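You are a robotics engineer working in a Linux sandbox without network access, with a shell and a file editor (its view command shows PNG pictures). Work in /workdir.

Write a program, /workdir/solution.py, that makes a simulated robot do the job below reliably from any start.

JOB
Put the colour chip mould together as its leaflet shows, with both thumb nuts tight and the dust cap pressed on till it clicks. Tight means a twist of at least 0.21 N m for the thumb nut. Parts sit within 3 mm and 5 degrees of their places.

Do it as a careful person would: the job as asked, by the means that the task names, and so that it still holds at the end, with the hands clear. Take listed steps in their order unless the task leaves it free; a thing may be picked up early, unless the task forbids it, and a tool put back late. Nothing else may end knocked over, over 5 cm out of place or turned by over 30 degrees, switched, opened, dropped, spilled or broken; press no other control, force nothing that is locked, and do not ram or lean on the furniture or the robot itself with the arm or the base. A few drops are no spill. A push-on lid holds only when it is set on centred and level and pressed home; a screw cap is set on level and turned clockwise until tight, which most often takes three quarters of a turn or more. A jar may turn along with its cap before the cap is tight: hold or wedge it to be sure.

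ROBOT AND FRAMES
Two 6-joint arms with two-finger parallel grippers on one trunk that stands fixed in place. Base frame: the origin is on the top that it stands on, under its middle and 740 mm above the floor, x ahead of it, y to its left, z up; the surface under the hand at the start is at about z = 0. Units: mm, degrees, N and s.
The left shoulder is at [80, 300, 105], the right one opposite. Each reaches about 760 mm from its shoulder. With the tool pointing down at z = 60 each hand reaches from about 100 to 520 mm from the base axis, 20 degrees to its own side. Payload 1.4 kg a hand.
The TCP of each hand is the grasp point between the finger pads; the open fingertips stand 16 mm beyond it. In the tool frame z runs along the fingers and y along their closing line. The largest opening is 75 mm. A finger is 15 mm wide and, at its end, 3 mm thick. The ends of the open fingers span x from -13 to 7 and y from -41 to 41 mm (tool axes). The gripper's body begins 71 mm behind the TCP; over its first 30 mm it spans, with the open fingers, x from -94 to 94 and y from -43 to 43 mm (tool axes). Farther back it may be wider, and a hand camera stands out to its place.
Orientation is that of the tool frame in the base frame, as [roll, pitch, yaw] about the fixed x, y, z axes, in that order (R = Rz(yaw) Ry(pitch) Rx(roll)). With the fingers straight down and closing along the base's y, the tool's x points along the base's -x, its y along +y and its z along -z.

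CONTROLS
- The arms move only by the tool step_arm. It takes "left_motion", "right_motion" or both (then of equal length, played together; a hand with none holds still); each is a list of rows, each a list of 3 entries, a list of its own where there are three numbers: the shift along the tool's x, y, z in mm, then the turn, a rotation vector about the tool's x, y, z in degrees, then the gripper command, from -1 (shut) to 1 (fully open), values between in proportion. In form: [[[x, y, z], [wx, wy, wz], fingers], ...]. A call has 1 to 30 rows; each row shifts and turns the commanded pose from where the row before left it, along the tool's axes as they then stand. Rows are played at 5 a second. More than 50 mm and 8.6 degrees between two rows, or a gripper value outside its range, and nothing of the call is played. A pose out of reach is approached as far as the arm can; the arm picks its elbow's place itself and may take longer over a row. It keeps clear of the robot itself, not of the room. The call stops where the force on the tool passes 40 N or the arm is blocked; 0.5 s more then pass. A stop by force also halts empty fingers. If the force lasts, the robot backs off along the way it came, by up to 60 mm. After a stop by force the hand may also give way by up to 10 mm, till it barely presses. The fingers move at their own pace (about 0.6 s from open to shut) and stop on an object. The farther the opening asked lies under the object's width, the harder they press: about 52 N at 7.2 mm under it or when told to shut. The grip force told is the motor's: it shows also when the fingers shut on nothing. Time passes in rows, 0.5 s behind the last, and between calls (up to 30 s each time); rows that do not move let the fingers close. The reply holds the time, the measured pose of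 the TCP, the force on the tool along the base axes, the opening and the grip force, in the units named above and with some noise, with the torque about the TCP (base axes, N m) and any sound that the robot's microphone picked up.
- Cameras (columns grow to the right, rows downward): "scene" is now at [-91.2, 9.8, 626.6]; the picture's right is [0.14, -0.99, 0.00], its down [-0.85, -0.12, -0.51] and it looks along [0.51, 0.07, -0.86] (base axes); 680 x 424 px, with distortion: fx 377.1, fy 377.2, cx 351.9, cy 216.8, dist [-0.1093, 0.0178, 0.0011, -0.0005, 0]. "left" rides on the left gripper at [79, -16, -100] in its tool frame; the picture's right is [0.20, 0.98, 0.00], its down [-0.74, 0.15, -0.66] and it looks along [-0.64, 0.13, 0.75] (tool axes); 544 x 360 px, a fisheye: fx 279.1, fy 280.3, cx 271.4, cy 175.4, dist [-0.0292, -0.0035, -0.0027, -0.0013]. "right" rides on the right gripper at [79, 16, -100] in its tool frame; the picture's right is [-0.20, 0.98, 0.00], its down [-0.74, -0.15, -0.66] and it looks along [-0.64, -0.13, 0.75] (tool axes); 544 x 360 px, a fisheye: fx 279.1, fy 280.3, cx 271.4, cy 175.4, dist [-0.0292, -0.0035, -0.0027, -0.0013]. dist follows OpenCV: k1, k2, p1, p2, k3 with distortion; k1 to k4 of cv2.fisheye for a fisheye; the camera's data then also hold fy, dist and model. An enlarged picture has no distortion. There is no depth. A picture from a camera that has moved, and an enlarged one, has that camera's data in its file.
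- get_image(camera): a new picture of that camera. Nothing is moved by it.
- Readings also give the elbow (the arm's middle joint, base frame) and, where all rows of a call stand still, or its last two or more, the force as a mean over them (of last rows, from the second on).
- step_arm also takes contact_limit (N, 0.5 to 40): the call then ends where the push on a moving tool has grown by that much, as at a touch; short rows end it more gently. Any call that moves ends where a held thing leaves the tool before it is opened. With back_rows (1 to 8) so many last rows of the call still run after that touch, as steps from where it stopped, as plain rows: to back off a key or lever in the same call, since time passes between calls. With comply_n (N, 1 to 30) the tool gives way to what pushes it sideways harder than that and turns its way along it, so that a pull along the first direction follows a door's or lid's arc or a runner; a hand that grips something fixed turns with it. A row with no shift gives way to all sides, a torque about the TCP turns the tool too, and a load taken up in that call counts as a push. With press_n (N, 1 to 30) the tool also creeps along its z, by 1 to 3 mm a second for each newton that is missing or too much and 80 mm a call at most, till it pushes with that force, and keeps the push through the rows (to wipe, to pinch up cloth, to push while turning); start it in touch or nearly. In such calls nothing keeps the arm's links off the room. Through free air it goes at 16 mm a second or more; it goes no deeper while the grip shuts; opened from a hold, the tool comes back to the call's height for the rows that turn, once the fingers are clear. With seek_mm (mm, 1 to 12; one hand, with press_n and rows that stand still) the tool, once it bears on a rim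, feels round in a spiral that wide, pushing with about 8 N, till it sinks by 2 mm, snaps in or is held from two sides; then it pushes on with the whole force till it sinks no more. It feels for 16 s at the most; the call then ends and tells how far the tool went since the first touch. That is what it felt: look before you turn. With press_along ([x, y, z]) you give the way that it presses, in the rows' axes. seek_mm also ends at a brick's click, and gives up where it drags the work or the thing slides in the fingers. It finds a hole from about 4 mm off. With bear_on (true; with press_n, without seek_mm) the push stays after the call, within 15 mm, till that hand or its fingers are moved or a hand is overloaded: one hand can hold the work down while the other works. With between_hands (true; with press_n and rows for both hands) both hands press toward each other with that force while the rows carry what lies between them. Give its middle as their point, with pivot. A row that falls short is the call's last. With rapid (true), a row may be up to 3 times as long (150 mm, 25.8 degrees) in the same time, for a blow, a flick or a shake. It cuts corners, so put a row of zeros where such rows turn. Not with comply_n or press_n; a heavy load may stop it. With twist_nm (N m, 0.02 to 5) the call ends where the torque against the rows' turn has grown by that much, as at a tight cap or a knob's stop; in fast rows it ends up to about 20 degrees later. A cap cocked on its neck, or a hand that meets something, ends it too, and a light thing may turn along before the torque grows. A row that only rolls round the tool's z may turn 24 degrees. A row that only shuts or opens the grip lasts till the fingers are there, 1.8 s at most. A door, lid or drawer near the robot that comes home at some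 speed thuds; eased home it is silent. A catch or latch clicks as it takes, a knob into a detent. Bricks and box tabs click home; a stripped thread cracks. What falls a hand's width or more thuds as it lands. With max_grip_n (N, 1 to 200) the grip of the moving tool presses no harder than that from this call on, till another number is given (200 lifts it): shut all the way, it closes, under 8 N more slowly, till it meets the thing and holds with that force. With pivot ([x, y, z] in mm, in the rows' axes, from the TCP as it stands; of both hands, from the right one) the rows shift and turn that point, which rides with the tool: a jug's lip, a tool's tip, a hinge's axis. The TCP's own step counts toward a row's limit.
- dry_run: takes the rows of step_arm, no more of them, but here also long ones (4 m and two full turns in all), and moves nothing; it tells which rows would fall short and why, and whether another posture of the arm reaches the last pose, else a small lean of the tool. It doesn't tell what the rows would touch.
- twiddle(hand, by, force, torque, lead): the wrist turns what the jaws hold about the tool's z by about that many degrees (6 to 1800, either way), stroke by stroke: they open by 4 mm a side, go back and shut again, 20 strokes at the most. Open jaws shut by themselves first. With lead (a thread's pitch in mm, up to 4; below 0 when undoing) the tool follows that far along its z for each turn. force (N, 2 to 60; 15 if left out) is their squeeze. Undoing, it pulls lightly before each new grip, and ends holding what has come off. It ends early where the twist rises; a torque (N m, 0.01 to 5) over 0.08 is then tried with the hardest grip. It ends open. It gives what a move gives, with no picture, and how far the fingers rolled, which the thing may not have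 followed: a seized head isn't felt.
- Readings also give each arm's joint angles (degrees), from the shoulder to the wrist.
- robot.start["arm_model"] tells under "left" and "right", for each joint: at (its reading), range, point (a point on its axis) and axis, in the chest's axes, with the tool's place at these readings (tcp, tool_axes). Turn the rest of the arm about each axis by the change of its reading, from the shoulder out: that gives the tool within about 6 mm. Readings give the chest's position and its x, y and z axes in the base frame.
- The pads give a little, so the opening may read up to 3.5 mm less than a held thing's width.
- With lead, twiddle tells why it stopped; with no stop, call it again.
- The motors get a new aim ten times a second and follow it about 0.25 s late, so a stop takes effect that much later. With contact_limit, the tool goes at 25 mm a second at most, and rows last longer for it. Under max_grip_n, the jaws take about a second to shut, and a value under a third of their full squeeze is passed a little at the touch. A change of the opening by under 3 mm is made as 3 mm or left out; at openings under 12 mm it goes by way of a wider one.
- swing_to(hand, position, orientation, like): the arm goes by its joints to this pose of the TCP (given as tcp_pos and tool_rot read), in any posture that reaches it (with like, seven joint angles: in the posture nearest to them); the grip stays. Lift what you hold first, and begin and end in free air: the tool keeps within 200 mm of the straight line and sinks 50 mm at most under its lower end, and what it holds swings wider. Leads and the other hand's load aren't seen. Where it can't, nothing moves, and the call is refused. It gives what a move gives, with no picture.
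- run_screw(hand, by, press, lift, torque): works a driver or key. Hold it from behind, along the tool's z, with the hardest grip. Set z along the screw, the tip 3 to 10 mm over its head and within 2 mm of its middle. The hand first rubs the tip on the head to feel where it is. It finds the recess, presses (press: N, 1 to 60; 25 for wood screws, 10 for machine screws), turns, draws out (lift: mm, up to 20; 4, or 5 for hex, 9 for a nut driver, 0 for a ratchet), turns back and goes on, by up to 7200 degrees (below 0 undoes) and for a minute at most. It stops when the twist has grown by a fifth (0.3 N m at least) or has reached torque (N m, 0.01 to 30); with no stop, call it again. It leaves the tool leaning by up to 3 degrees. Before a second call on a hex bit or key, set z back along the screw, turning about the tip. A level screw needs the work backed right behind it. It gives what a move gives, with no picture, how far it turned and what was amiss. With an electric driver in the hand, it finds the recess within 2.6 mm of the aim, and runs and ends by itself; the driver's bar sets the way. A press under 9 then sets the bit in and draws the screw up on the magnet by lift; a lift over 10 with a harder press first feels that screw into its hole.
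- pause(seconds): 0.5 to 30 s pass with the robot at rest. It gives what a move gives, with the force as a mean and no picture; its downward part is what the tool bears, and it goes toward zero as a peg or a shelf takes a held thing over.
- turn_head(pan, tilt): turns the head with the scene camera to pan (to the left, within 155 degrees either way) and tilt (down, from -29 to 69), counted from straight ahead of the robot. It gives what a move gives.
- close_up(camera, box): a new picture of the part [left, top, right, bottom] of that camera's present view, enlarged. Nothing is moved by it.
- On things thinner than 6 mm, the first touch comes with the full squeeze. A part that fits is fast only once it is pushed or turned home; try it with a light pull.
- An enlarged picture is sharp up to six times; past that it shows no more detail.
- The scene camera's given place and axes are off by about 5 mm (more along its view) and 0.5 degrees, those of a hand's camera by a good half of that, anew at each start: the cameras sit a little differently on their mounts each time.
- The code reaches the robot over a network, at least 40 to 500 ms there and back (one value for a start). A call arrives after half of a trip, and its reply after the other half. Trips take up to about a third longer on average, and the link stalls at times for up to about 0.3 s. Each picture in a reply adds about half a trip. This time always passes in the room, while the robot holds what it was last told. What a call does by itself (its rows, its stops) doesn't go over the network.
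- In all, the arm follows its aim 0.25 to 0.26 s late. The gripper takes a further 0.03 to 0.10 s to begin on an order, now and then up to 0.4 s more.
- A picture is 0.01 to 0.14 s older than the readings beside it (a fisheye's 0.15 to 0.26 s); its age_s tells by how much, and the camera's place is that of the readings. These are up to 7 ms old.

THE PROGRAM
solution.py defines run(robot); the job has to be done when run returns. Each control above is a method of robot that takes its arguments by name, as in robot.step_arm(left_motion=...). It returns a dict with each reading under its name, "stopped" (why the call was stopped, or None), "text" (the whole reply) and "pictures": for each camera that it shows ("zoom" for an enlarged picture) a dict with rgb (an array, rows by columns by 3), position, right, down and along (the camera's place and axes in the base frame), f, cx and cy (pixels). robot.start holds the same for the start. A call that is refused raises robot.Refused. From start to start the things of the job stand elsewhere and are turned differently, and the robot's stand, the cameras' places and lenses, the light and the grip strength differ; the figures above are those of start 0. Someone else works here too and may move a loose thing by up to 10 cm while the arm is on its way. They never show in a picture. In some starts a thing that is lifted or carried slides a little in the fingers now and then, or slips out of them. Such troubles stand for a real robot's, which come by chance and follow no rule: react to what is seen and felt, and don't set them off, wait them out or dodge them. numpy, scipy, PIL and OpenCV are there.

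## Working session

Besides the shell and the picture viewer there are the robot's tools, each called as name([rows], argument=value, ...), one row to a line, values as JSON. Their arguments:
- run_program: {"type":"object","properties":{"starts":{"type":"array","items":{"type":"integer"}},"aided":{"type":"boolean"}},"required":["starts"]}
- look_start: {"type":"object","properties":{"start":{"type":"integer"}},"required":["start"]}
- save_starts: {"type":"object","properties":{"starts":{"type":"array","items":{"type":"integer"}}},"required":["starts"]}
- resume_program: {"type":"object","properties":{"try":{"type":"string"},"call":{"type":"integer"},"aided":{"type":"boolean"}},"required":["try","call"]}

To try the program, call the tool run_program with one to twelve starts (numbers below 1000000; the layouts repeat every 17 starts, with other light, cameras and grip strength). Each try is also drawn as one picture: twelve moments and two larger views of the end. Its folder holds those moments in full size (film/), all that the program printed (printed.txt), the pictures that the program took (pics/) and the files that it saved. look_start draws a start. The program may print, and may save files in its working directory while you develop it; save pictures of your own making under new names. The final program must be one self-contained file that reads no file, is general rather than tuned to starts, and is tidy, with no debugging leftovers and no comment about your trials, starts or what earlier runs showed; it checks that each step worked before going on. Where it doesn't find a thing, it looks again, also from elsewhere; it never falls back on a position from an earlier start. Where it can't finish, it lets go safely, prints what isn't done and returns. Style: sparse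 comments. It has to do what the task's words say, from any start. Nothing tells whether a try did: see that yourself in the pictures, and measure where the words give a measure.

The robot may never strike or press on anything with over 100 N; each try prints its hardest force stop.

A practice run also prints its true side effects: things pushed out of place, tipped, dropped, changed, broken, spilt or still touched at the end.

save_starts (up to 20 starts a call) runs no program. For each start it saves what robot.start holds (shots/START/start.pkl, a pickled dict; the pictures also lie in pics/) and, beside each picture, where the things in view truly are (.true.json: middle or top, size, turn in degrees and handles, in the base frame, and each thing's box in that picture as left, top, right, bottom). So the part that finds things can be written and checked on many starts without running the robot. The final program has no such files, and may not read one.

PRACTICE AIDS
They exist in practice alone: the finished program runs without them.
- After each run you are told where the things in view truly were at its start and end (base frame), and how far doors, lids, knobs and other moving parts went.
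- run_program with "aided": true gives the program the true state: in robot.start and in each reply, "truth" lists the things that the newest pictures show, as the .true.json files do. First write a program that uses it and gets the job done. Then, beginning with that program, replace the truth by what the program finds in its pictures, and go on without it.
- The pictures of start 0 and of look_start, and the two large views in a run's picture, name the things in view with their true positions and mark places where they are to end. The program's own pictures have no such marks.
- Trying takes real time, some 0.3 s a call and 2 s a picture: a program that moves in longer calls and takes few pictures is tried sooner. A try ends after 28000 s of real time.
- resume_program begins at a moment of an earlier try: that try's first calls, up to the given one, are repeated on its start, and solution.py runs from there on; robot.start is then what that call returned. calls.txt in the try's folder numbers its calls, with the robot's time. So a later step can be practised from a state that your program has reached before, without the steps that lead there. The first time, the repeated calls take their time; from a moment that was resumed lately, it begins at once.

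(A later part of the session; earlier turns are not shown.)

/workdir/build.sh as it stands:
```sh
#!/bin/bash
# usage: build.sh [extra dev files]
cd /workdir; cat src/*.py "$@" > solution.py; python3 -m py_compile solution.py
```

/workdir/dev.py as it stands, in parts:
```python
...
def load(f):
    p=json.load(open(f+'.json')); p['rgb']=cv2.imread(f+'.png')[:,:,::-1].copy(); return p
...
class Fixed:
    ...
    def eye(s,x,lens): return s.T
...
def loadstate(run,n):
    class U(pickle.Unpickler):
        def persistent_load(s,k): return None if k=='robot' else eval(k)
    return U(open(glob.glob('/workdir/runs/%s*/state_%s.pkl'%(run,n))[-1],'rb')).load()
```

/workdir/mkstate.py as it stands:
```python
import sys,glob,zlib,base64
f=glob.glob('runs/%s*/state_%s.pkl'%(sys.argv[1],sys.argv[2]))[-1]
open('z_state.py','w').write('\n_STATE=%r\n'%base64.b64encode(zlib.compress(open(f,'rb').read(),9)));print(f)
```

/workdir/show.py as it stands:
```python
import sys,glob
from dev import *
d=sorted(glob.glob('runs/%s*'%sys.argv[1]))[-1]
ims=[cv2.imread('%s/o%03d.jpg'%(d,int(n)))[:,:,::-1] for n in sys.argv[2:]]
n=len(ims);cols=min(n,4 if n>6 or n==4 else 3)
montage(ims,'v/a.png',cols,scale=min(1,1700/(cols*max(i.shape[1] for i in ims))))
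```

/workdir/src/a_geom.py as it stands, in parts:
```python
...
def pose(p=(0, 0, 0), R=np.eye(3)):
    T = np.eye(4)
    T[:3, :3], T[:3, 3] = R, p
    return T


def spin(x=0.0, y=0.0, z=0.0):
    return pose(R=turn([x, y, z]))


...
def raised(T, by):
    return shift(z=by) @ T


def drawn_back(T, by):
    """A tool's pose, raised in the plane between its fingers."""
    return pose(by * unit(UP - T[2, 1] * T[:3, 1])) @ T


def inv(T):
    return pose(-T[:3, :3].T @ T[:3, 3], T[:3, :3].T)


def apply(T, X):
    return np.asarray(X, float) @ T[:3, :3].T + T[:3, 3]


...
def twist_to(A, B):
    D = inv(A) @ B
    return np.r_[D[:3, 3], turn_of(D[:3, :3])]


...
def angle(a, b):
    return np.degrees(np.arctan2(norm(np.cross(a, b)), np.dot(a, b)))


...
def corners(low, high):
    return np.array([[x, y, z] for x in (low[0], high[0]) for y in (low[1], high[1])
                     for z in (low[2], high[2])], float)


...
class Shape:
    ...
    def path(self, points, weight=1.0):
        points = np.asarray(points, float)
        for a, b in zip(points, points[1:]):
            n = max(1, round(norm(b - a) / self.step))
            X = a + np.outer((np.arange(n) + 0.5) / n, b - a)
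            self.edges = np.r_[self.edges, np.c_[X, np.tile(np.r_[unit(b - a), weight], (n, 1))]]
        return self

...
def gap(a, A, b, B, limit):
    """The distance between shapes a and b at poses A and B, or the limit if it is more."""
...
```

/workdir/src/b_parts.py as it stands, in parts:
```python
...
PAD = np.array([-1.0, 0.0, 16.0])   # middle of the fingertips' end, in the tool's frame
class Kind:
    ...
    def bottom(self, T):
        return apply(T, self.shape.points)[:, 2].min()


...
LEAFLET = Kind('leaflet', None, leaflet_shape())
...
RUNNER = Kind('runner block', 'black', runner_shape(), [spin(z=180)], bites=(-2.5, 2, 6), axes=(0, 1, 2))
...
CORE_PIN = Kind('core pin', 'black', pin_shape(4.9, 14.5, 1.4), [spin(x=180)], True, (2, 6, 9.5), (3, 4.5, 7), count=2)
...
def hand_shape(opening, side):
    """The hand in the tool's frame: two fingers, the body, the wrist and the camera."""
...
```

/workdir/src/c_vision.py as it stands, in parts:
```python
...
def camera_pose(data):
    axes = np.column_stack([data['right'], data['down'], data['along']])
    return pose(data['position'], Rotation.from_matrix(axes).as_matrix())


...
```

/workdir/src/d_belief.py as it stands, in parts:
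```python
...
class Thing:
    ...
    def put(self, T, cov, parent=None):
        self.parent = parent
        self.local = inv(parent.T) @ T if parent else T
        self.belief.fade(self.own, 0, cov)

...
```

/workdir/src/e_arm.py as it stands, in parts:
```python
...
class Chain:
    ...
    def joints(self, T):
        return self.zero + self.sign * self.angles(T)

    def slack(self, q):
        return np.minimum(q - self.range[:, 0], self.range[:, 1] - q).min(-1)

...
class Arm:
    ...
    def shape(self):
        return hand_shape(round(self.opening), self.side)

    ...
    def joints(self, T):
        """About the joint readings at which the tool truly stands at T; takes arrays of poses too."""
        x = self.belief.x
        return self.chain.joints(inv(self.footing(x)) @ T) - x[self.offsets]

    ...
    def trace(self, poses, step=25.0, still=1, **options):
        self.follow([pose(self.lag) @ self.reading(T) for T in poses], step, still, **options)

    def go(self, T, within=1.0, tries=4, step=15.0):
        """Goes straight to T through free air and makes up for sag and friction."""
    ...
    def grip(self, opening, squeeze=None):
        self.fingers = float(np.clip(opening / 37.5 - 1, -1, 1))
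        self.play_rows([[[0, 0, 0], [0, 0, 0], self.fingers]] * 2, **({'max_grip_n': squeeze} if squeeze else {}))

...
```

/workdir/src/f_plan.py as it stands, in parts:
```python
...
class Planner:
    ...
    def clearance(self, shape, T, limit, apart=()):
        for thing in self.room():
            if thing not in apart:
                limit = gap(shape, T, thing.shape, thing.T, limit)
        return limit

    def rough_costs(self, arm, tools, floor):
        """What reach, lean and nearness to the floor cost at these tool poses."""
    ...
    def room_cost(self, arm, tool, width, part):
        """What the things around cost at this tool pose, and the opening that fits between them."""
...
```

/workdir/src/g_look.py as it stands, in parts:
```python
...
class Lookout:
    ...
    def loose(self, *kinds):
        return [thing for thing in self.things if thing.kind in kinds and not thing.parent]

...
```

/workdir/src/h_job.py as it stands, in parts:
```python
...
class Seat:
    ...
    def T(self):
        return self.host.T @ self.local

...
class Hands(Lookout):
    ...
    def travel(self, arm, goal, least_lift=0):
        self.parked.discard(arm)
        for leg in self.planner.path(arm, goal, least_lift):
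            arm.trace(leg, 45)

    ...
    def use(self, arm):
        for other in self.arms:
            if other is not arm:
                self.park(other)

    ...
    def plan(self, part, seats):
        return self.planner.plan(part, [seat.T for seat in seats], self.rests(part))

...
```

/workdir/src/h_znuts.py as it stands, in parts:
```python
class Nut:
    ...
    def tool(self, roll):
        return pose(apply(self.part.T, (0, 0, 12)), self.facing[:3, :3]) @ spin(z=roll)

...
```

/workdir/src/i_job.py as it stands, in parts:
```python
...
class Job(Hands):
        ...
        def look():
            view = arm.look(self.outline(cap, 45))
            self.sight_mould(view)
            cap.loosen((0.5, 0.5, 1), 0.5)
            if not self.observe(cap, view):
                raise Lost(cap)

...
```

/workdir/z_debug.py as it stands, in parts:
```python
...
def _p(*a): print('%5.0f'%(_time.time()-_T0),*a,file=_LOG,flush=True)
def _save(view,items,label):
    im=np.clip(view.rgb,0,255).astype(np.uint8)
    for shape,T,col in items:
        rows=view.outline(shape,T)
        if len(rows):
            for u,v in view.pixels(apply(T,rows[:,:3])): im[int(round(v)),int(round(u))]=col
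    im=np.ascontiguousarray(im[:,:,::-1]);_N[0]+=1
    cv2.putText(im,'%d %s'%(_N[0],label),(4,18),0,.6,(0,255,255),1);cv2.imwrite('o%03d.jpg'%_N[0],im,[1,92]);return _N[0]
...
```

View /workdir/v/a.png

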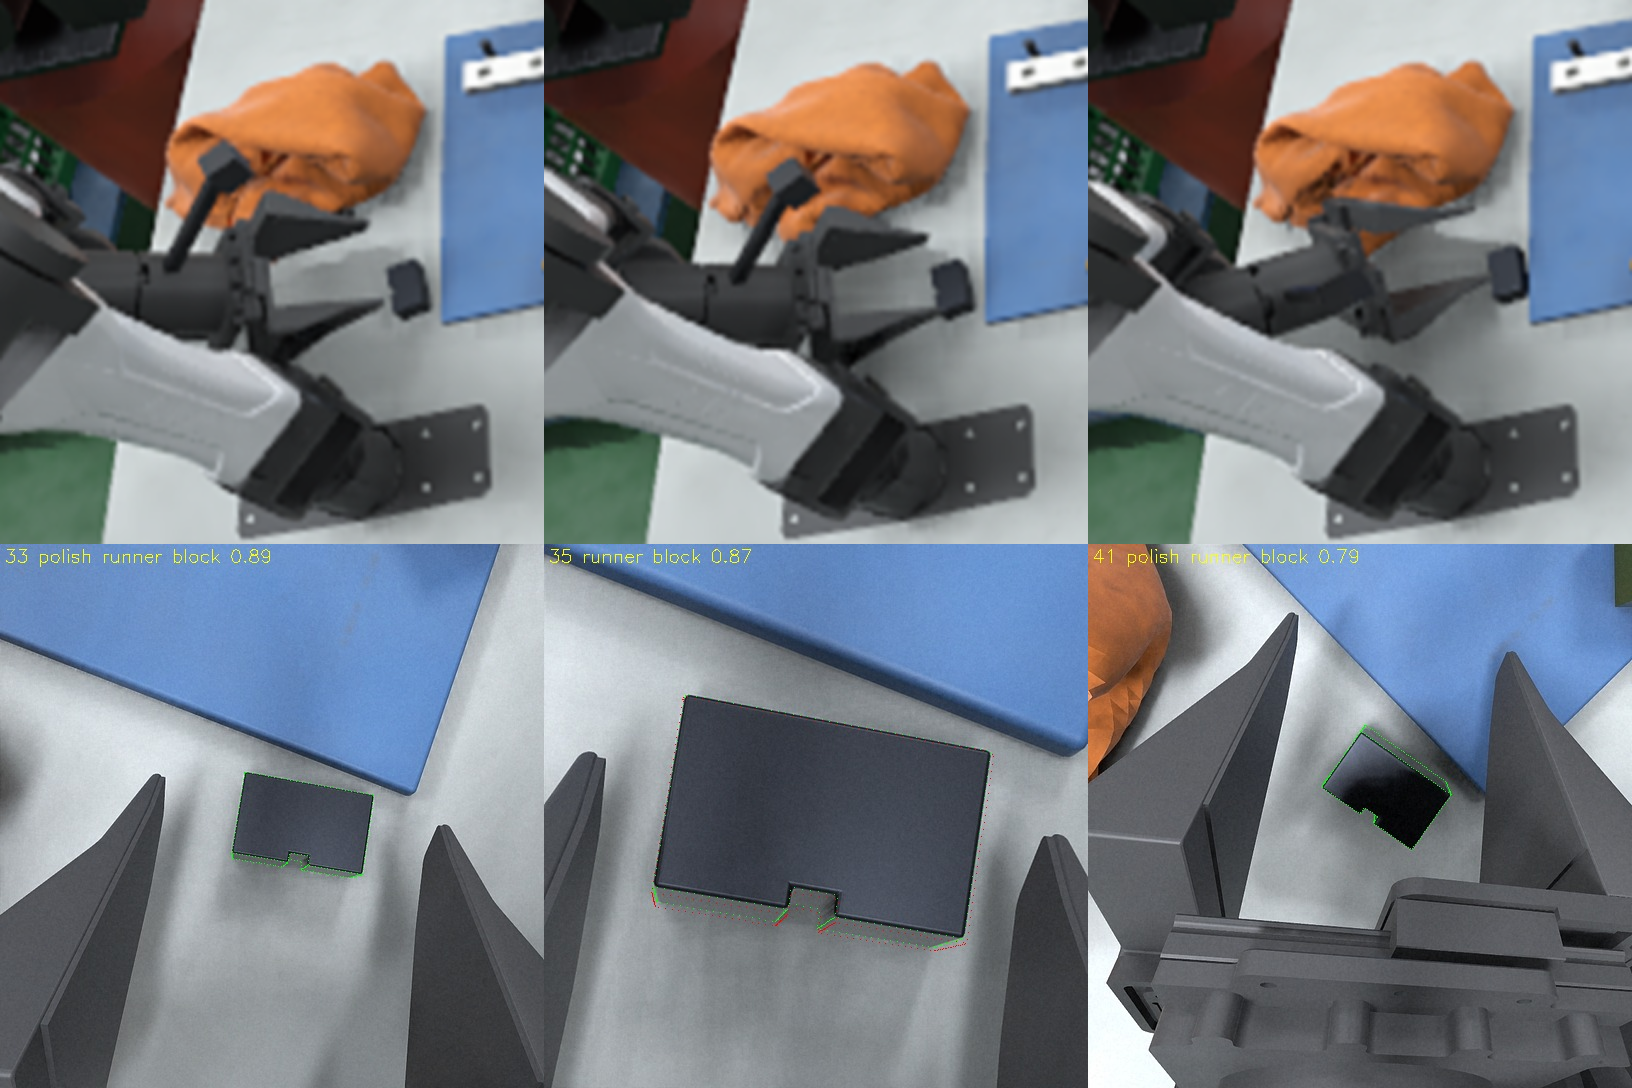

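```bash
cd /workdir && cat > t4.py <<'E'
from dev import *
J=loadstate('021_start26',67);arm=J.arms[0]
p=J.loose(RUNNER)[0];m=J.plan(p,J.seats[:1]);T=p.T@m.take
print(T,arm.joints(T),arm.chain.range.T)
for s in hand_shape(54,1).solids: print(apply(T,s.points)[:,2].min().round(1),end=' ')
print()
for run,n in (('021_start17',200),('021_start20',231)):
    J=loadstate(run,n)
    for p in J.loose(CORE_PIN):
        print(p.T[:3,3],p.T[:3,2],'board',J.board.T[:3,3],'leaf',J.loose(LEAFLET)[0].T[:3,3])
        if p.T[2,2]>.9: continue
        kind=p.kind;poses=p.T@kind.alike;up=poses[:,2,:3]
        down,level=-up@kind.grips[:,:3,2].T,np.abs(up@kind.grips[:,:3,1].T)
        a,g=np.nonzero((down>.47)&(level<.6));tools=poses[a]@kind.grips[g]
        for arm in J.arms:
            c=J.planner.rough_costs(arm,tools,kind.bottom(p.T));print(arm.name,len(c),np.isfinite(c).sum())
            for i in np.argsort(c)[:400:40]:
                if np.isfinite(c[i]): print('  ',round(c[i],1),tools[i][:3,2],'lev %.2f'%level[a[i],g[i]],'slack %.0f'%arm.chain.slack(arm.joints(tools[i])),J.planner.room_cost(arm,tools[i],kind.widths[g[i]],p),[(t.kind.name,round(d,1)) for t in J.things if t is not p and (d:=gap(hand_shape(14,arm.side),tools[i],t.shape,t.T,2))<2])
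E
python3 t4.py | sed 's/np.float64//g'; grep -n "core pin" runs/021_start17/log.txt runs/021_start20/log.txt | head -12 | cut -c1-220
```

```text
[[  0.14  -0.98   0.13 205.68]
 [ -0.7   -0.19  -0.69 271.94]
 [  0.7    0.    -0.72  23.91]
 [  0.     0.     0.     1.  ]] [-44.6    4.25 148.9   57.52  55.57  46.12] [[-148.    -88.     35.76  -88.      2.   -118.  ]
 [ 173.    118.    175.     88.    178.    118.  ]]
8.6 12.9 8.8 13.1 3.3 43.2 81.1 
[434.46 183.88  22.8 ] [-0.  0.  1.] board [322.81 -37.35   0.  ] leaf [507.83 -36.41   2.  ]
[492.15  45.89   4.76] [0.99 0.   0.15] board [322.81 -37.35   0.  ] leaf [507.83 -36.41   2.  ]
left 2646 69
   2.7 [ 0.4  -0.   -0.92] lev 0.00 slack 36 ((0.2109410010841403), 22) [('stand', (0.9))]
   6.2 [ 0.14 -0.26 -0.96] lev 0.26 slack 31 (inf, 0) [('stand', (-1.7)), ('leaflet', (-1.8))]
right 2646 16
   4.9 [ 0.62  0.   -0.78] lev 0.00 slack 28 (inf, 0) [('stand', (-0.1))]
[449.63 248.12  22.5 ] [-0.  0.  1.] board [317.7   16.35   0.  ] leaf [502.39  19.75   2.  ]
[ 490.13 -137.45   11.38] [ 0.75 -0.06  0.65] board [317.7   16.35   0.  ] leaf [502.39  19.75   2.  ]
left 2970 61
   5.9 [ 0.61 -0.31 -0.73] lev 0.20 slack 26 (inf, 0) [('top plate', (-1.2))]
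   8.9 [ 0.31 -0.73 -0.62] lev 0.53 slack 32 (inf, 0) [('leaflet', (-1.9)), ('top plate', (-6.7))]
right 2970 394
   1.6 [ 0.31 -0.02 -0.95] lev 0.00 slack 40 (0.0, 22) []
   2.5 [ 0.55 -0.04 -0.84] lev 0.00 slack 63 (0.0, 22) []
   3.3 [ 0.31 -0.02 -0.95] lev 0.00 slack 45 (inf, 0) [('stand', (0.4))]
   3.7 [ 0.39 -0.28 -0.87] lev 0.20 slack 39 (0.0, 22) []
   4.3 [ 0.51 -0.3  -0.81] lev 0.20 slack 51 (inf, 0) [('top plate', (-5.7))]
   4.9 [ 0.02  0.4  -0.92] lev 0.38 slack 25 (inf, 0) [('leaflet', (-14.0))]
   5.3 [ 0.28 -0.26 -0.93] lev 0.20 slack 31 (inf, 0) [('stand', (-0.1)), ('leaflet', (-0.7))]
   6.5 [ 0.5   0.46 -0.73] lev 0.38 slack 62 ((1.526715297749892), 17) [('stand', (1.3))]
   7.1 [ 0.07  0.61 -0.79] lev 0.54 slack 39 (inf, 0) [('stand', (1.3)), ('leaflet', (-18.5))]
   7.7 [ 0.6   0.46 -0.65] lev 0.38 slack 53 (inf, 0) [('stand', (0.7)), ('kit board', (-3.3))]
runs/021_start17/log.txt:23:  251   o15 core pin score 0.90 seen 87 sur 0 d [-2.  -0.7  2.1] [-0.2 -0.3  0. ] at [433.9 180.9  24.6] TRUE [426 187  23] t0 y95.0
runs/021_start17/log.txt:24:  252   o16 core pin score 0.89 seen 58 sur 2 d [ 14.9   1.5 -15.9] [-0.1 -0.8  0.7] at [506.   45.   -9.3] TRUE [480  49   9] t83 y95.0
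runs/021_start17/log.txt:25:  252 scan core pin 26 [[436.0, 182.0, 23.0], [493.0, 44.0, 5.0]]
runs/021_start17/log.txt:172:  583 STATE setting in the core pin 200
runs/021_start17/log.txt:173:  584 plan core pin left cost 19.5 from [432.4 184.6  41.1] z [ 1.2 -0.5 -9.9] to [238.8   1.1  61.5] z [ 1.2 -0.4 -9.9] seat 0 [22, 22]
runs/021_start17/log.txt:174:  584 TROUBLE no grip brings the core pin to its place call 200
runs/021_start17/log.txt:176:  588 plan core pin left cost 19.5 from [432.4 184.6  41.1] z [ 1.2 -0.5 -9.9] to [238.8   1.1  61.5] z [ 1.2 -0.4 -9.9] seat 0 [22, 22]
runs/021_start17/log.txt:177:  588 TROUBLE no grip brings the core pin to its place call 202
runs/021_start17/log.txt:179:  591 plan core pin left cost 19.5 from [432.4 184.6  41.1] z [ 1.2 -0.5 -9.9] to [238.8   1.1  61.5] z [ 1.2 -0.4 -9.9] seat 0 [22, 22]
runs/021_start17/log.txt:180:  591 TROUBLE no grip brings the core pin to its place call 204
runs/021_start17/log.txt:182:  595 plan core pin left cost 19.5 from [432.4 184.6  41.1] z [ 1.2 -0.5 -9.9] to [238.8   1.1  61.5] z [ 1.2 -0.4 -9.9] seat 0 [22, 22]
runs/021_start17/log.txt:183:  595 TROUBLE no grip brings the core pin to its place call 206
```

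```bash
cd /workdir && cat > z_exp.py <<'E'

def _resumed(job):
    arm=job.arms[0];job.use(arm)
    spot=np.array([310.,100.,8.])
    for opening,lean,yaw in ((22,0,0),(22,45,0),(54,45,0),(22,55,0),(22,70,0),(22,-45,0),(22,-55,180),(54,-45,180),(22,-70,180),(22,45,180)):
        arm.grip(opening)
        best=None
        for a in range(0,360,15):
            T=pose(spot)@spin(z=a)@spin(y=180+lean)@pose(-PAD)
            T=raised(T,8-apply(T,arm.shape.points)[:,2].min())
            c=job.planner.rough_costs(arm,raised(T,3)[None],0)[0]+30-job.planner.clearance(arm.shape,raised(T,12),11)*3
            if best is None or c<best[0]: best=c,T,a
        c,T,a=best
        _p('CASE',opening,lean,'yaw',a,'cost',c,'x-axis up',T[2,0],'q',arm.joints(T))
        if not np.isfinite(c): continue
        try:
            job.travel(arm,raised(T,30));arm.go(raised(T,12),1.5)
            for h in np.arange(10,-26,-2.):
                arm.trace([raised(T,h)],still=2)
                low=[apply(arm.T,s.points)[:,2].min()-8 for s in arm.shape.solids]
                _p('   h',h,'got %.1f'%(arm.T[2,3]-T[2,3]),np.array(low),arm.reply['left_contact_force'],arm.reply['left_ft_torque'])
                if arm.T[2,3]-T[2,3]>h+7: break
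        except Failed as f:
            _p('   stop got %.1f'%(arm.T[2,3]-T[2,3]),np.array([apply(arm.T,s.points)[:,2].min()-8 for s in arm.shape.solids]),arm.reply['left_contact_force'],arm.reply['left_ft_torque'])
        if lean in(45,-55): _save(job.head.look(spot+corners([-150,-150,0],[150,150,150])),[],'lean %d'%lean)
        arm.trace([raised(arm.T,60)],10)
E
python3 mkstate.py 021_start26 67 && ./build.sh z_debug.py z_exp.py z_state.py
```

```text
runs/021_start26/state_67.pkl
```

resume_program(try="021_start26", call=67, aided=true)

```text
start 26: the program ran to its end; ended at 343 s after 154 calls; force stops 0; side effects: none; picture: runs/022_start26/film.png
truly, at the start (base frame, mm): mould bolster middle [245.0, -85.0, 42.0], turned -90.0 degrees; cavity insert middle [185.0, 115.0, 21.0], turned 137.0 degrees; guide pin middle [451.0, 115.0, 29.0], turned 145.0 degrees; core pin middle [445.0, 0.0, 23.0], turned 109.0 degrees; cavity insert middle [150.0, -26.0, 18.0], turned 108.0 degrees; guide pin middle [458.0, 73.0, 29.0], turned 30.0 degrees; core pin middle [423.0, 185.0, 23.0], turned 126.0 degrees; runner block middle [199.0, 261.0, 10.0], turned -35.0 degrees; top plate middle [390.0, -105.0, 23.0], turned -90.0 degrees; locating ring middle [158.0, -165.0, 12.0], turned -88.0 degrees; dust cap middle [382.0, -380.0, 16.0], turned -8.0 degrees; thumb nut middle [179.0, -224.0, 17.0], turned 79.0 degrees; thumb nut middle [156.0, -316.0, 10.0], turned -63.0 degrees; orange t-shirt middle [353.0, 364.0, 32.0], its own corners (two of the hem, then the upper outer ends) [[393.0, 317.0, 2.0], [353.0, 381.0, 1.0], [372.0, 475.0, 7.0], [422.0, 395.0, 13.0]], the middle of its top edge [374.0, 484.0, 4.0], 19% lying open;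 blue kit board middle [315.0, -85.0, 12.0], turned -90.0 degrees; mould leaflet middle [582.0, -92.0, 133.0], turned -91.0 degrees
truly, at the end (base frame, mm): mould bolster middle [245.0, -85.0, 42.0], turned -90.0 degrees; cavity insert middle [185.0, 115.0, 21.0], turned 137.0 degrees; guide pin middle [451.0, 115.0, 29.0], turned 145.0 degrees; core pin middle [445.0, 0.0, 23.0], turned 109.0 degrees; cavity insert middle [150.0, -26.0, 18.0], turned 107.0 degrees; guide pin middle [458.0, 73.0, 29.0], turned 30.0 degrees; core pin middle [423.0, 185.0, 23.0], turned 126.0 degrees; runner block middle [199.0, 261.0, 10.0], turned -35.0 degrees; top plate middle [390.0, -105.0, 23.0], turned -90.0 degrees; sprue bush middle [201.0, -363.0, 25.0], turned 179.0 degrees; locating ring middle [158.0, -165.0, 11.0], turned -88.0 degrees; dust cap middle [382.0, -380.0, 16.0], turned -8.0 degrees; thumb nut middle [179.0, -224.0, 17.0], turned 79.0 degrees; thumb nut middle [156.0, -316.0, 10.0], turned -63.0 degrees; folded orange t-shirt middle [281.0, -528.0, 31.0], turned -89.0 degrees; folded orange t-shirt middle [279.0, -536.0, 10.0], turned -91.0 degrees
truly, parts that move: air compressor power switch turns from 0 (shut) to 50 (open) degrees: -0 at the start, -0 to -0 on the way, -0 at the end
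```

```bash
cd /workdir && awk '/CASE/{for(i=(n>4?n-3:1);i<=n;i++)print b[i];n=0;print;next} /   h |stop got/{b[++n]=$0} END{for(i=(n>4?n-3:1);i<=n;i++)print b[i]}' runs/022_start26/log.txt | cut -c1-170; grep -c STOPPED runs/022_start26/log.txt; python3 show.py 022 1 2 3 4
```

```text
  104 CASE 22 0 yaw 330 cost -1.552958709852124 x-axis up -1.2246467991473532e-16 q [37.5 23.7 99.8 58.9 90.3  6.1]
  115    h 0.0 got 2.8 [  2.8  30.8   2.7  30.7  84.6 128.6  98.7] [0.2, -0.1, 0.2] [0.01, 0.0, -0.01]
  116    h -2.0 got 1.9 [  1.9  29.9   1.8  29.8  83.7 127.8  97.6] [0.7, -0.9, 0.2] [0.02, 0.01, 0.02]
  118    h -4.0 got 1.4 [  1.4  29.4   1.3  29.3  83.2 127.3  96.9] [1.1, -1.2, 2.6] [0.06, -0.03, 0.0]
  120    h -6.0 got 1.0 [  1.   29.    0.9  28.9  82.8 126.9  96.5] [0.0, -0.6, 4.3] [0.05, -0.02, 0.0]
  123 CASE 22 45 yaw 90 cost 2.347280192366341 x-axis up 0.7071067811865475 q [  9.    9.7 138.7  25.4  46.2 101.1]
  133    h 4.0 got 6.0 [12.8 16.8 12.8 16.7  6.1 45.8 84.6] [-0.3, -0.6, 0.0] [-0.02, -0.02, -0.01]
  136    h 2.0 got 5.8 [12.5 16.5 12.5 16.4  5.8 45.5 84.3] [-0.9, 0.6, 3.6] [0.34, 0.06, -0.02]
  139    h 0.0 got 5.8 [12.6 16.5 12.6 16.5  5.8 45.3 84.3] [-0.3, 1.3, 5.2] [0.59, 0.18, 0.01]
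  143    h -2.0 got 5.7 [12.5 16.4 12.5 16.4  5.7 45.2 84.2] [-0.8, 2.3, 6.4] [0.82, 0.21, 0.0]
  148 CASE 54 45 yaw 90 cost 2.347280192366341 x-axis up 0.7071067811865475 q [  9.    9.7 138.7  25.4  46.2 101.1]
  157    h 4.0 got 6.1 [13.  16.8 12.9 16.8  6.  45.6 84.6] [0.6, 1.0, 3.0] [0.36, 0.15, -0.05]
  160    h 2.0 got 6.0 [12.9 16.7 12.8 16.7  5.9 45.5 84.5] [-0.1, 0.9, 4.4] [0.43, 0.13, -0.06]
  163    h 0.0 got 6.1 [12.9 16.8 12.9 16.8  6.1 45.6 84.6] [-0.2, 2.0, 4.7] [0.64, 0.26, -0.06]
  167    h -2.0 got 6.0 [12.8 16.7 12.8 16.7  6.  45.5 84.5] [-0.6, 2.9, 6.7] [0.88, 0.29, -0.15]
  172 CASE 22 55 yaw 90 cost 3.722057823104457 x-axis up 0.8191520442889916 q [  5.7  11.  139.5  24.4  35.9  98.2]
  182    h 2.0 got 3.7 [29.4 20.  29.3 20.   3.8 38.9 91.2] [0.0, -0.4, 1.1] [-0.02, -0.01, -0.05]
  184    h 0.0 got 3.0 [28.6 19.2 28.7 19.3  3.  38.1 90.5] [-0.6, 0.9, 3.4] [0.43, 0.12, 0.0]
  186    h -2.0 got 3.0 [28.6 19.2 28.7 19.3  3.  38.1 90.5] [-1.6, 1.4, 4.2] [0.6, 0.17, -0.02]
  189    h -4.0 got 3.2 [28.7 19.  28.8 19.2  2.8 37.8 90.4] [-0.5, 1.6, 6.3] [0.73, 0.21, -0.04]
  194 CASE 22 70 yaw 90 cost 48.78039812251713 x-axis up 0.9396926207859084 q [  3.   14.3 140.8  20.2  20.8  96.5]
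  321    h -2.0 got -0.6 [46.  17.1 45.9 17.  -0.4 26.1 95.6] [0.3, 0.6, 0.1] [0.03, 0.0, -0.02]
  340    h -4.0 got -0.4 [46.  16.6 45.9 16.6 -0.8 25.4 95.3] [0.4, 0.4, 2.9] [0.24, 0.08, -0.03]
  362    h -6.0 got -0.6 [45.7 16.3 45.8 16.5 -1.2 25.1 94.9] [-0.3, 1.9, 4.5] [0.52, 0.13, -0.05]
  384    h -8.0 got -0.3 [45.7 15.4 45.9 15.8 -2.1 23.7 94.2] [-0.4, 3.4, 6.5] [0.62, 0.17, -0.03]
  409 CASE 22 -45 yaw 270 cost 1.2994945898068764 x-axis up -0.7071067811865476 q [ 21.9   2.  132.6  27.6  49.3 -61.9]
  425    h -2.0 got 0.4 [ 0.4 18.7  0.5 18.7 49.2 95.2  1. ] [-0.7, -1.1, 0.1] [0.02, -0.01, -0.05]
  428    h -4.0 got -0.7 [-0.7 17.5 -0.6 17.7 47.8 93.8 -0.4] [-0.4, 0.3, 0.4] [0.03, 0.04, 0.02]
  431    h -6.0 got -0.7 [-0.8 17.3 -0.5 17.6 47.1 93.  -1.6] [0.1, 0.7, 2.6] [0.01, 0.06, -0.01]
  434    h -8.0 got -0.7 [-0.8 17.  -0.3 17.7 46.3 92.1 -2.6] [0.0, 0.3, 1.9] [0.01, 0.02, 0.0]
  439 CASE 22 -55 yaw 300 cost 3.2963714605033516 x-axis up -0.8191520442889917 q [ 25.7 -17.6 153.5  -3.2  62.6 -22.6]
  459    h -18.0 got -15.5 [  6.8  21.4   6.8  21.5  43.6  86.1 -15.4] [-1.5, 0.8, 4.9] [0.71, 0.45, 0.04]
  462    h -20.0 got -15.6 [  6.7  21.3   6.7  21.4  43.5  86.  -15.5] [-2.5, 1.6, 9.4] [1.17, 0.8, 0.04]
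  465    h -22.0 got -15.7 [  6.6  21.2   6.6  21.3  43.4  85.9 -15.6] [-3.0, 2.5, 10.4] [1.43, 0.97, 0.05]
  468    stop got -16.9 [  5.4  20.2   5.3  20.1  42.7  85.4 -15.7] [0.8, -0.1, 1.4] [-0.06, 0.0, 0.01]
  471 CASE 54 -45 yaw 270 cost 1.2994945898068764 x-axis up -0.7071067811865476 q [ 21.9   2.  132.6  27.6  49.3 -61.9]
  483    h -2.0 got -0.1 [-0.4 17.8  0.2 18.4 48.  93.9 -0.3] [0.9, -0.3, 1.9] [0.02, 0.06, 0.03]
  485    h -4.0 got -0.1 [-0.5 17.5  0.5 18.7 47.4 93.4 -1. ] [0.0, -0.2, 1.8] [0.01, 0.1, 0.02]
  489    h -6.0 got -0.0 [-0.7 17.2  0.8 18.9 46.9 92.8 -1.7] [-0.5, -0.5, 1.9] [0.01, 0.07, 0.05]
  492    h -8.0 got -0.2 [-1.  16.6  1.  18.8 45.5 91.3 -3.8] [-0.3, -0.5, 3.4] [0.0, 0.09, 0.01]
  495 CASE 22 -70 yaw 285 cost 6.335290073308158 x-axis up -0.9396926207859084 q [ 12.8 -15.4 153.3  -7.2  33.9 -34.5]
  516    h -16.0 got -13.8 [ 41.6  49.8  41.8  50.1  57.8  92.5 -14.6] [-0.6, 1.7, 4.2] [0.68, 0.31, 0.11]
  519    h -18.0 got -13.6 [ 41.8  50.   42.   50.2  57.9  92.4 -14.7] [-2.3, 3.9, 8.1] [1.1, 0.47, 0.07]
  522    h -20.0 got -13.4 [ 42.1  50.3  42.2  50.3  58.1  92.6 -14.5] [-3.2, 2.5, 10.6] [1.35, 0.57, 0.22]
  525    h -22.0 got -13.2 [ 42.4  50.5  42.4  50.5  58.2  92.6 -14.5] [-4.2, 2.7, 12.1] [1.66, 0.68, 0.29]
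  529 CASE 22 45 yaw 90 cost 2.347280192366341 x-axis up 0.7071067811865475 q [  9.    9.7 138.7  25.4  46.2 101.1]
  544    h 4.0 got 6.6 [13.5 17.2 13.3 16.9  5.5 45.  84.7] [-0.3, 0.7, 3.5] [0.45, 0.13, 0.01]
  547    h 2.0 got 6.7 [13.6 17.2 13.4 17.   5.4 44.9 84.7] [-0.6, 1.2, 4.4] [0.5, 0.13, 0.05]
  549    h 0.0 got 6.9 [13.8 17.4 13.6 17.2  5.5 44.9 84.8] [-0.7, 0.9, 7.9] [0.77, 0.23, 0.05]
  553    h -2.0 got 6.6 [13.4 17.  13.4 17.   5.5 44.9 84.5] [-1.0, 2.4, 9.8] [0.94, 0.27, 0.0]
1
```

View /workdir/v/a.png

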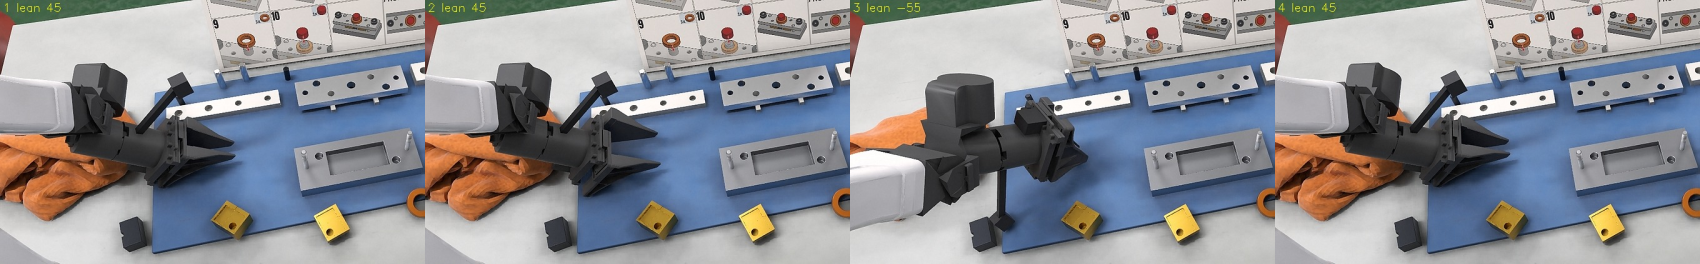

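```bash
cd /workdir
cat > t4.py <<'E'
from dev import *
J=loadstate('021_start26',67);arm=J.arms[0]
for f in sorted(glob.glob('runs/021_start26/pics/*_zoom.json'),key=lambda f:int(os.path.basename(f).split('_')[0]))[-11:]:
    T=camera_pose(json.load(open(f)))@inv(arm.seat);print(os.path.basename(f),T[:3,3],T[:3,2],T[:3,0],arm.chain.joints(T))
p=J.loose(RUNNER)[0]
p.put(pose((205.8,257.3,9.2),p.T[:3,:3]),np.eye(6))
for a in p.kind.alike:
  for g,w in zip(p.kind.grips,p.kind.widths):
    T=p.T@a@g
    if angle(T[:3,2],np.array([1.4,-7.1,-6.9]))<8 and a[0,0]>0: print(T[:3,3],T[:3,0],w,arm.joints(T),arm.joints(drawn_back(T,45)))
E
python3 t4.py; sed -n '/ 345 plan/,$p' runs/021_start26/log.txt | grep "  go"
```

```text
074_zoom.json [ 216.63 -134.5   127.08] [ 0.29  0.25 -0.92] [-0.79 -0.49 -0.38] [ 72.48  65.52   3.47 120.4  110.5  106.6 ]
078_zoom.json [ 202.36 -114.38  150.99] [ 0.1   0.16 -0.98] [-0.81  0.59  0.01] [ 70.85  69.34  -6.02 123.47  98.2   35.16]
088_zoom.json [201.62 271.91  71.83] [ 0.09 -0.7  -0.71] [ 0.14 -0.7   0.7 ] [-44.62  -4.04 143.17  71.81  55.8   45.97]
092_zoom.json [198.56 269.28  42.44] [ 0.09 -0.7  -0.71] [ 0.14 -0.7   0.7 ] [-44.54   0.82 147.29  63.1   55.97  45.94]
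105_zoom.json [200.45 269.84  51.04] [ 0.09 -0.69 -0.71] [ 0.13 -0.7   0.7 ] [-44.1   -1.27 146.14  65.44  55.89  46.24]
111_zoom.json [198.48 269.04  40.98] [ 0.09 -0.69 -0.72] [ 0.13 -0.7   0.7 ] [-44.31   0.26 147.65  62.42  56.08  45.97]
126_zoom.json [191.5  261.27  57.16] [ 0.09 -0.69 -0.72] [ 0.13 -0.71  0.69] [-44.07  -5.79 148.12  67.49  55.96  46.33]
133_zoom.json [226.73 224.36  47.36] [ 0.39 -0.47 -0.79] [ 0.44 -0.66  0.61] [-20.67 -47.69 164.82  48.64  54.92 108.66]
140_zoom.json [179.36 199.76  70.6 ] [ 0.37 -0.68 -0.63] [-0.44 -0.73  0.52] [-30.06 -39.56 162.12  58.79  39.32  40.26]
155_zoom.json [205.16 277.83  61.75] [ 0.43 -0.75 -0.51] [-0.5  -0.67  0.56] [-53.62   2.88 148.07  63.34  38.28  -0.69]
169_zoom.json [185.19 341.44  97.64] [ 0.48 -0.84 -0.25] [-0.25 -0.4   0.88] [-74.22  27.61 134.09  88.34  46.07 -10.79]
[203.49 269.27  23.15] [ 0.14 -0.7   0.7 ] 42.0 [-44.48   3.71 149.74  57.14  55.51  46.25] [-44.35  -5.31 144.67  71.15  55.44  46.39]
[204.09 266.19  19.93] [ 0.14 -0.7   0.7 ] 42.0 [-43.58   3.92 150.53  55.58  55.08  47.22] [-43.44  -5.38 145.54  69.79  55.02  47.37]
[204.62 263.45  17.06] [ 0.14 -0.7   0.7 ] 42.0 [-42.76   4.13 151.22  54.17  54.7   48.11] [-42.62  -5.43 146.31  68.55  54.63  48.26]
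[203.21 270.68  21.75] [-0.14  0.7  -0.7 ] 42.0 [ -23.01  -20.02  149.61   64.55   47.85 -107.85] [ -22.91  -24.24  141.2    77.09   47.82 -107.72]
[203.81 267.59  18.53] [-0.14  0.7  -0.7 ] 42.0 [ -21.76  -20.21  150.46   62.76   47.59 -106.18] [ -21.67  -24.61  142.09   75.44   47.58 -106.06]
[204.34 264.85  15.67] [-0.14  0.7  -0.7 ] 42.0 [ -20.65  -20.35  151.22   61.12   47.39 -104.68] [ -20.56  -24.93  142.88   73.95   47.37 -104.56]
  371   go [214.3 267.7  58.8] miss [11.7  1.2  4.2] [  7.6 -37.2 -13.2] lag [-16.1  63.6 -32.9]
```

```bash
cd /workdir && cat > z_exp.py <<'E'

def run(robot):
    job=Job(robot);arm=job.arms[0];rng=np.random.default_rng(1);out=[]
    q0=arm.q
    while len(out)<420:
        q=np.array([rng.uniform(-60,120),rng.uniform(-30,50),rng.uniform(100,168),0,rng.uniform(35,145),rng.uniform(-115,115)])
        q[3]=np.clip(180-q[1]-q[2]+rng.uniform(-45,35),-85,85)
        T=arm.chain.tool(q)
        if not 10<T[2,3]<130 or T[2,2]>-.55: continue
        mid=q.copy();mid[1:4]=q0[1:4]-(10,0,0)
        qs=[*np.linspace(q0,mid,15)[1:],*np.linspace(mid,q,17)[1:]]
        at=arm.read;rows=[]
        for p in qs:
            to=arm.chain.tool(p);rows.append([*twist_to(at,to).reshape(2,3).tolist(),0.]);at=to
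        try: r=robot.dry_run(left_motion=rows)
        except robot.Refused as e: print('refused',e);continue
        out.append((np.array(qs),{k:v for k,v in r.items() if k not in('pictures','truth')}))
    _pickle.dump(out,open('dry.pkl','wb'))
E
./build.sh z_debug.py z_exp.py
```

```text
(no output)
```

run_program(starts=[26], aided=true)

```text
start 26: the program ran to its end; ended at 20 s after 420 calls; force stops 0; side effects: none; picture: runs/023_start26/film.png
truly, at the start (base frame, mm): mould bolster middle [245.0, -85.0, 42.0], turned -90.0 degrees; cavity insert middle [185.0, 115.0, 21.0], turned 137.0 degrees; guide pin middle [451.0, 115.0, 29.0], turned 145.0 degrees; core pin middle [445.0, 0.0, 23.0], turned 109.0 degrees; cavity insert middle [150.0, -26.0, 18.0], turned 108.0 degrees; guide pin middle [458.0, 73.0, 29.0], turned 30.0 degrees; core pin middle [423.0, 185.0, 23.0], turned 126.0 degrees; runner block middle [199.0, 261.0, 10.0], turned -35.0 degrees; top plate middle [390.0, -105.0, 23.0], turned -90.0 degrees; locating ring middle [158.0, -165.0, 12.0], turned -88.0 degrees; dust cap middle [382.0, -380.0, 16.0], turned -8.0 degrees; thumb nut middle [179.0, -224.0, 17.0], turned 79.0 degrees; thumb nut middle [156.0, -316.0, 10.0], turned -63.0 degrees; orange t-shirt middle [353.0, 364.0, 32.0], its own corners (two of the hem, then the upper outer ends) [[393.0, 317.0, 2.0], [353.0, 381.0, 1.0], [372.0, 475.0, 7.0], [422.0, 395.0, 13.0]], the middle of its top edge [374.0, 484.0, 4.0], 19% lying open; blue kit board middle [315.0, -85.0, 12.0], turned -90.0 degrees; mould leaflet middle [582.0, -92.0, 133.0], turned -91.0 degrees
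truly, at the end (base frame, mm): mould bolster middle [245.0, -85.0, 42.0], turned -90.0 degrees; cavity insert middle [185.0, 115.0, 21.0], turned 137.0 degrees; guide pin middle [451.0, 115.0, 29.0], turned 145.0 degrees; core pin middle [445.0, 0.0, 23.0], turned 109.0 degrees; cavity insert middle [150.0, -26.0, 18.0], turned 108.0 degrees; guide pin middle [458.0, 73.0, 29.0], turned 30.0 degrees; core pin middle [423.0, 185.0, 23.0], turned 126.0 degrees; runner block middle [199.0, 261.0, 10.0], turned -35.0 degrees; top plate middle [390.0, -105.0, 23.0], turned -90.0 degrees; locating ring middle [158.0, -165.0, 12.0], turned -88.0 degrees; dust cap middle [382.0, -380.0, 16.0], turned -8.0 degrees; thumb nut middle [179.0, -224.0, 17.0], turned 79.0 degrees; thumb nut middle [156.0, -316.0, 10.0], turned -63.0 degrees; orange t-shirt middle [353.0, 364.0, 32.0], its own corners (two of the hem, then the upper outer ends) [[393.0, 317.0, 2.0], [353.0, 381.0, 1.0], [372.0, 475.0, 7.0], [422.0, 395.0, 13.0]], the middle of its top edge [374.0, 484.0, 4.0], 19% lying open; blue kit board middle [315.0, -85.0, 12.0], turned -90.0 degrees; mould leaflet middle [582.0, -92.0, 133.0], turned -91.0 degrees
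```

```bash
cd /workdir; ls; wc -l src/*.py z_*.py
```

```text
__pycache__
an4.py
build.sh
cal.pkl
cal.py
dev.py
dims.py
e1.py
ed.py
errfit.py
exp1.py
exp2.py
exp3.py
exp4.py
fing.py
fits.pkl
kin.py
lg.sh
mkstate.py
mont.py
mounts.pkl
pics
rect.py
runs
shots
show.py
solution.py
src
start0
t.py
t1.py
t2.py
t3.py
t4.py
tscan.py
v
z_debug.py
z_exp.py
z_state.py
z_truth.py
   210 src/a_geom.py
   165 src/b_parts.py
   257 src/c_vision.py
   127 src/d_belief.py
   196 src/e_arm.py
   130 src/f_plan.py
   236 src/g_look.py
   287 src/h_job.py
   101 src/h_znuts.py
   214 src/i_job.py
   129 z_debug.py
    18 z_exp.py
     2 z_state.py
    16 z_truth.py
  2088 total
```

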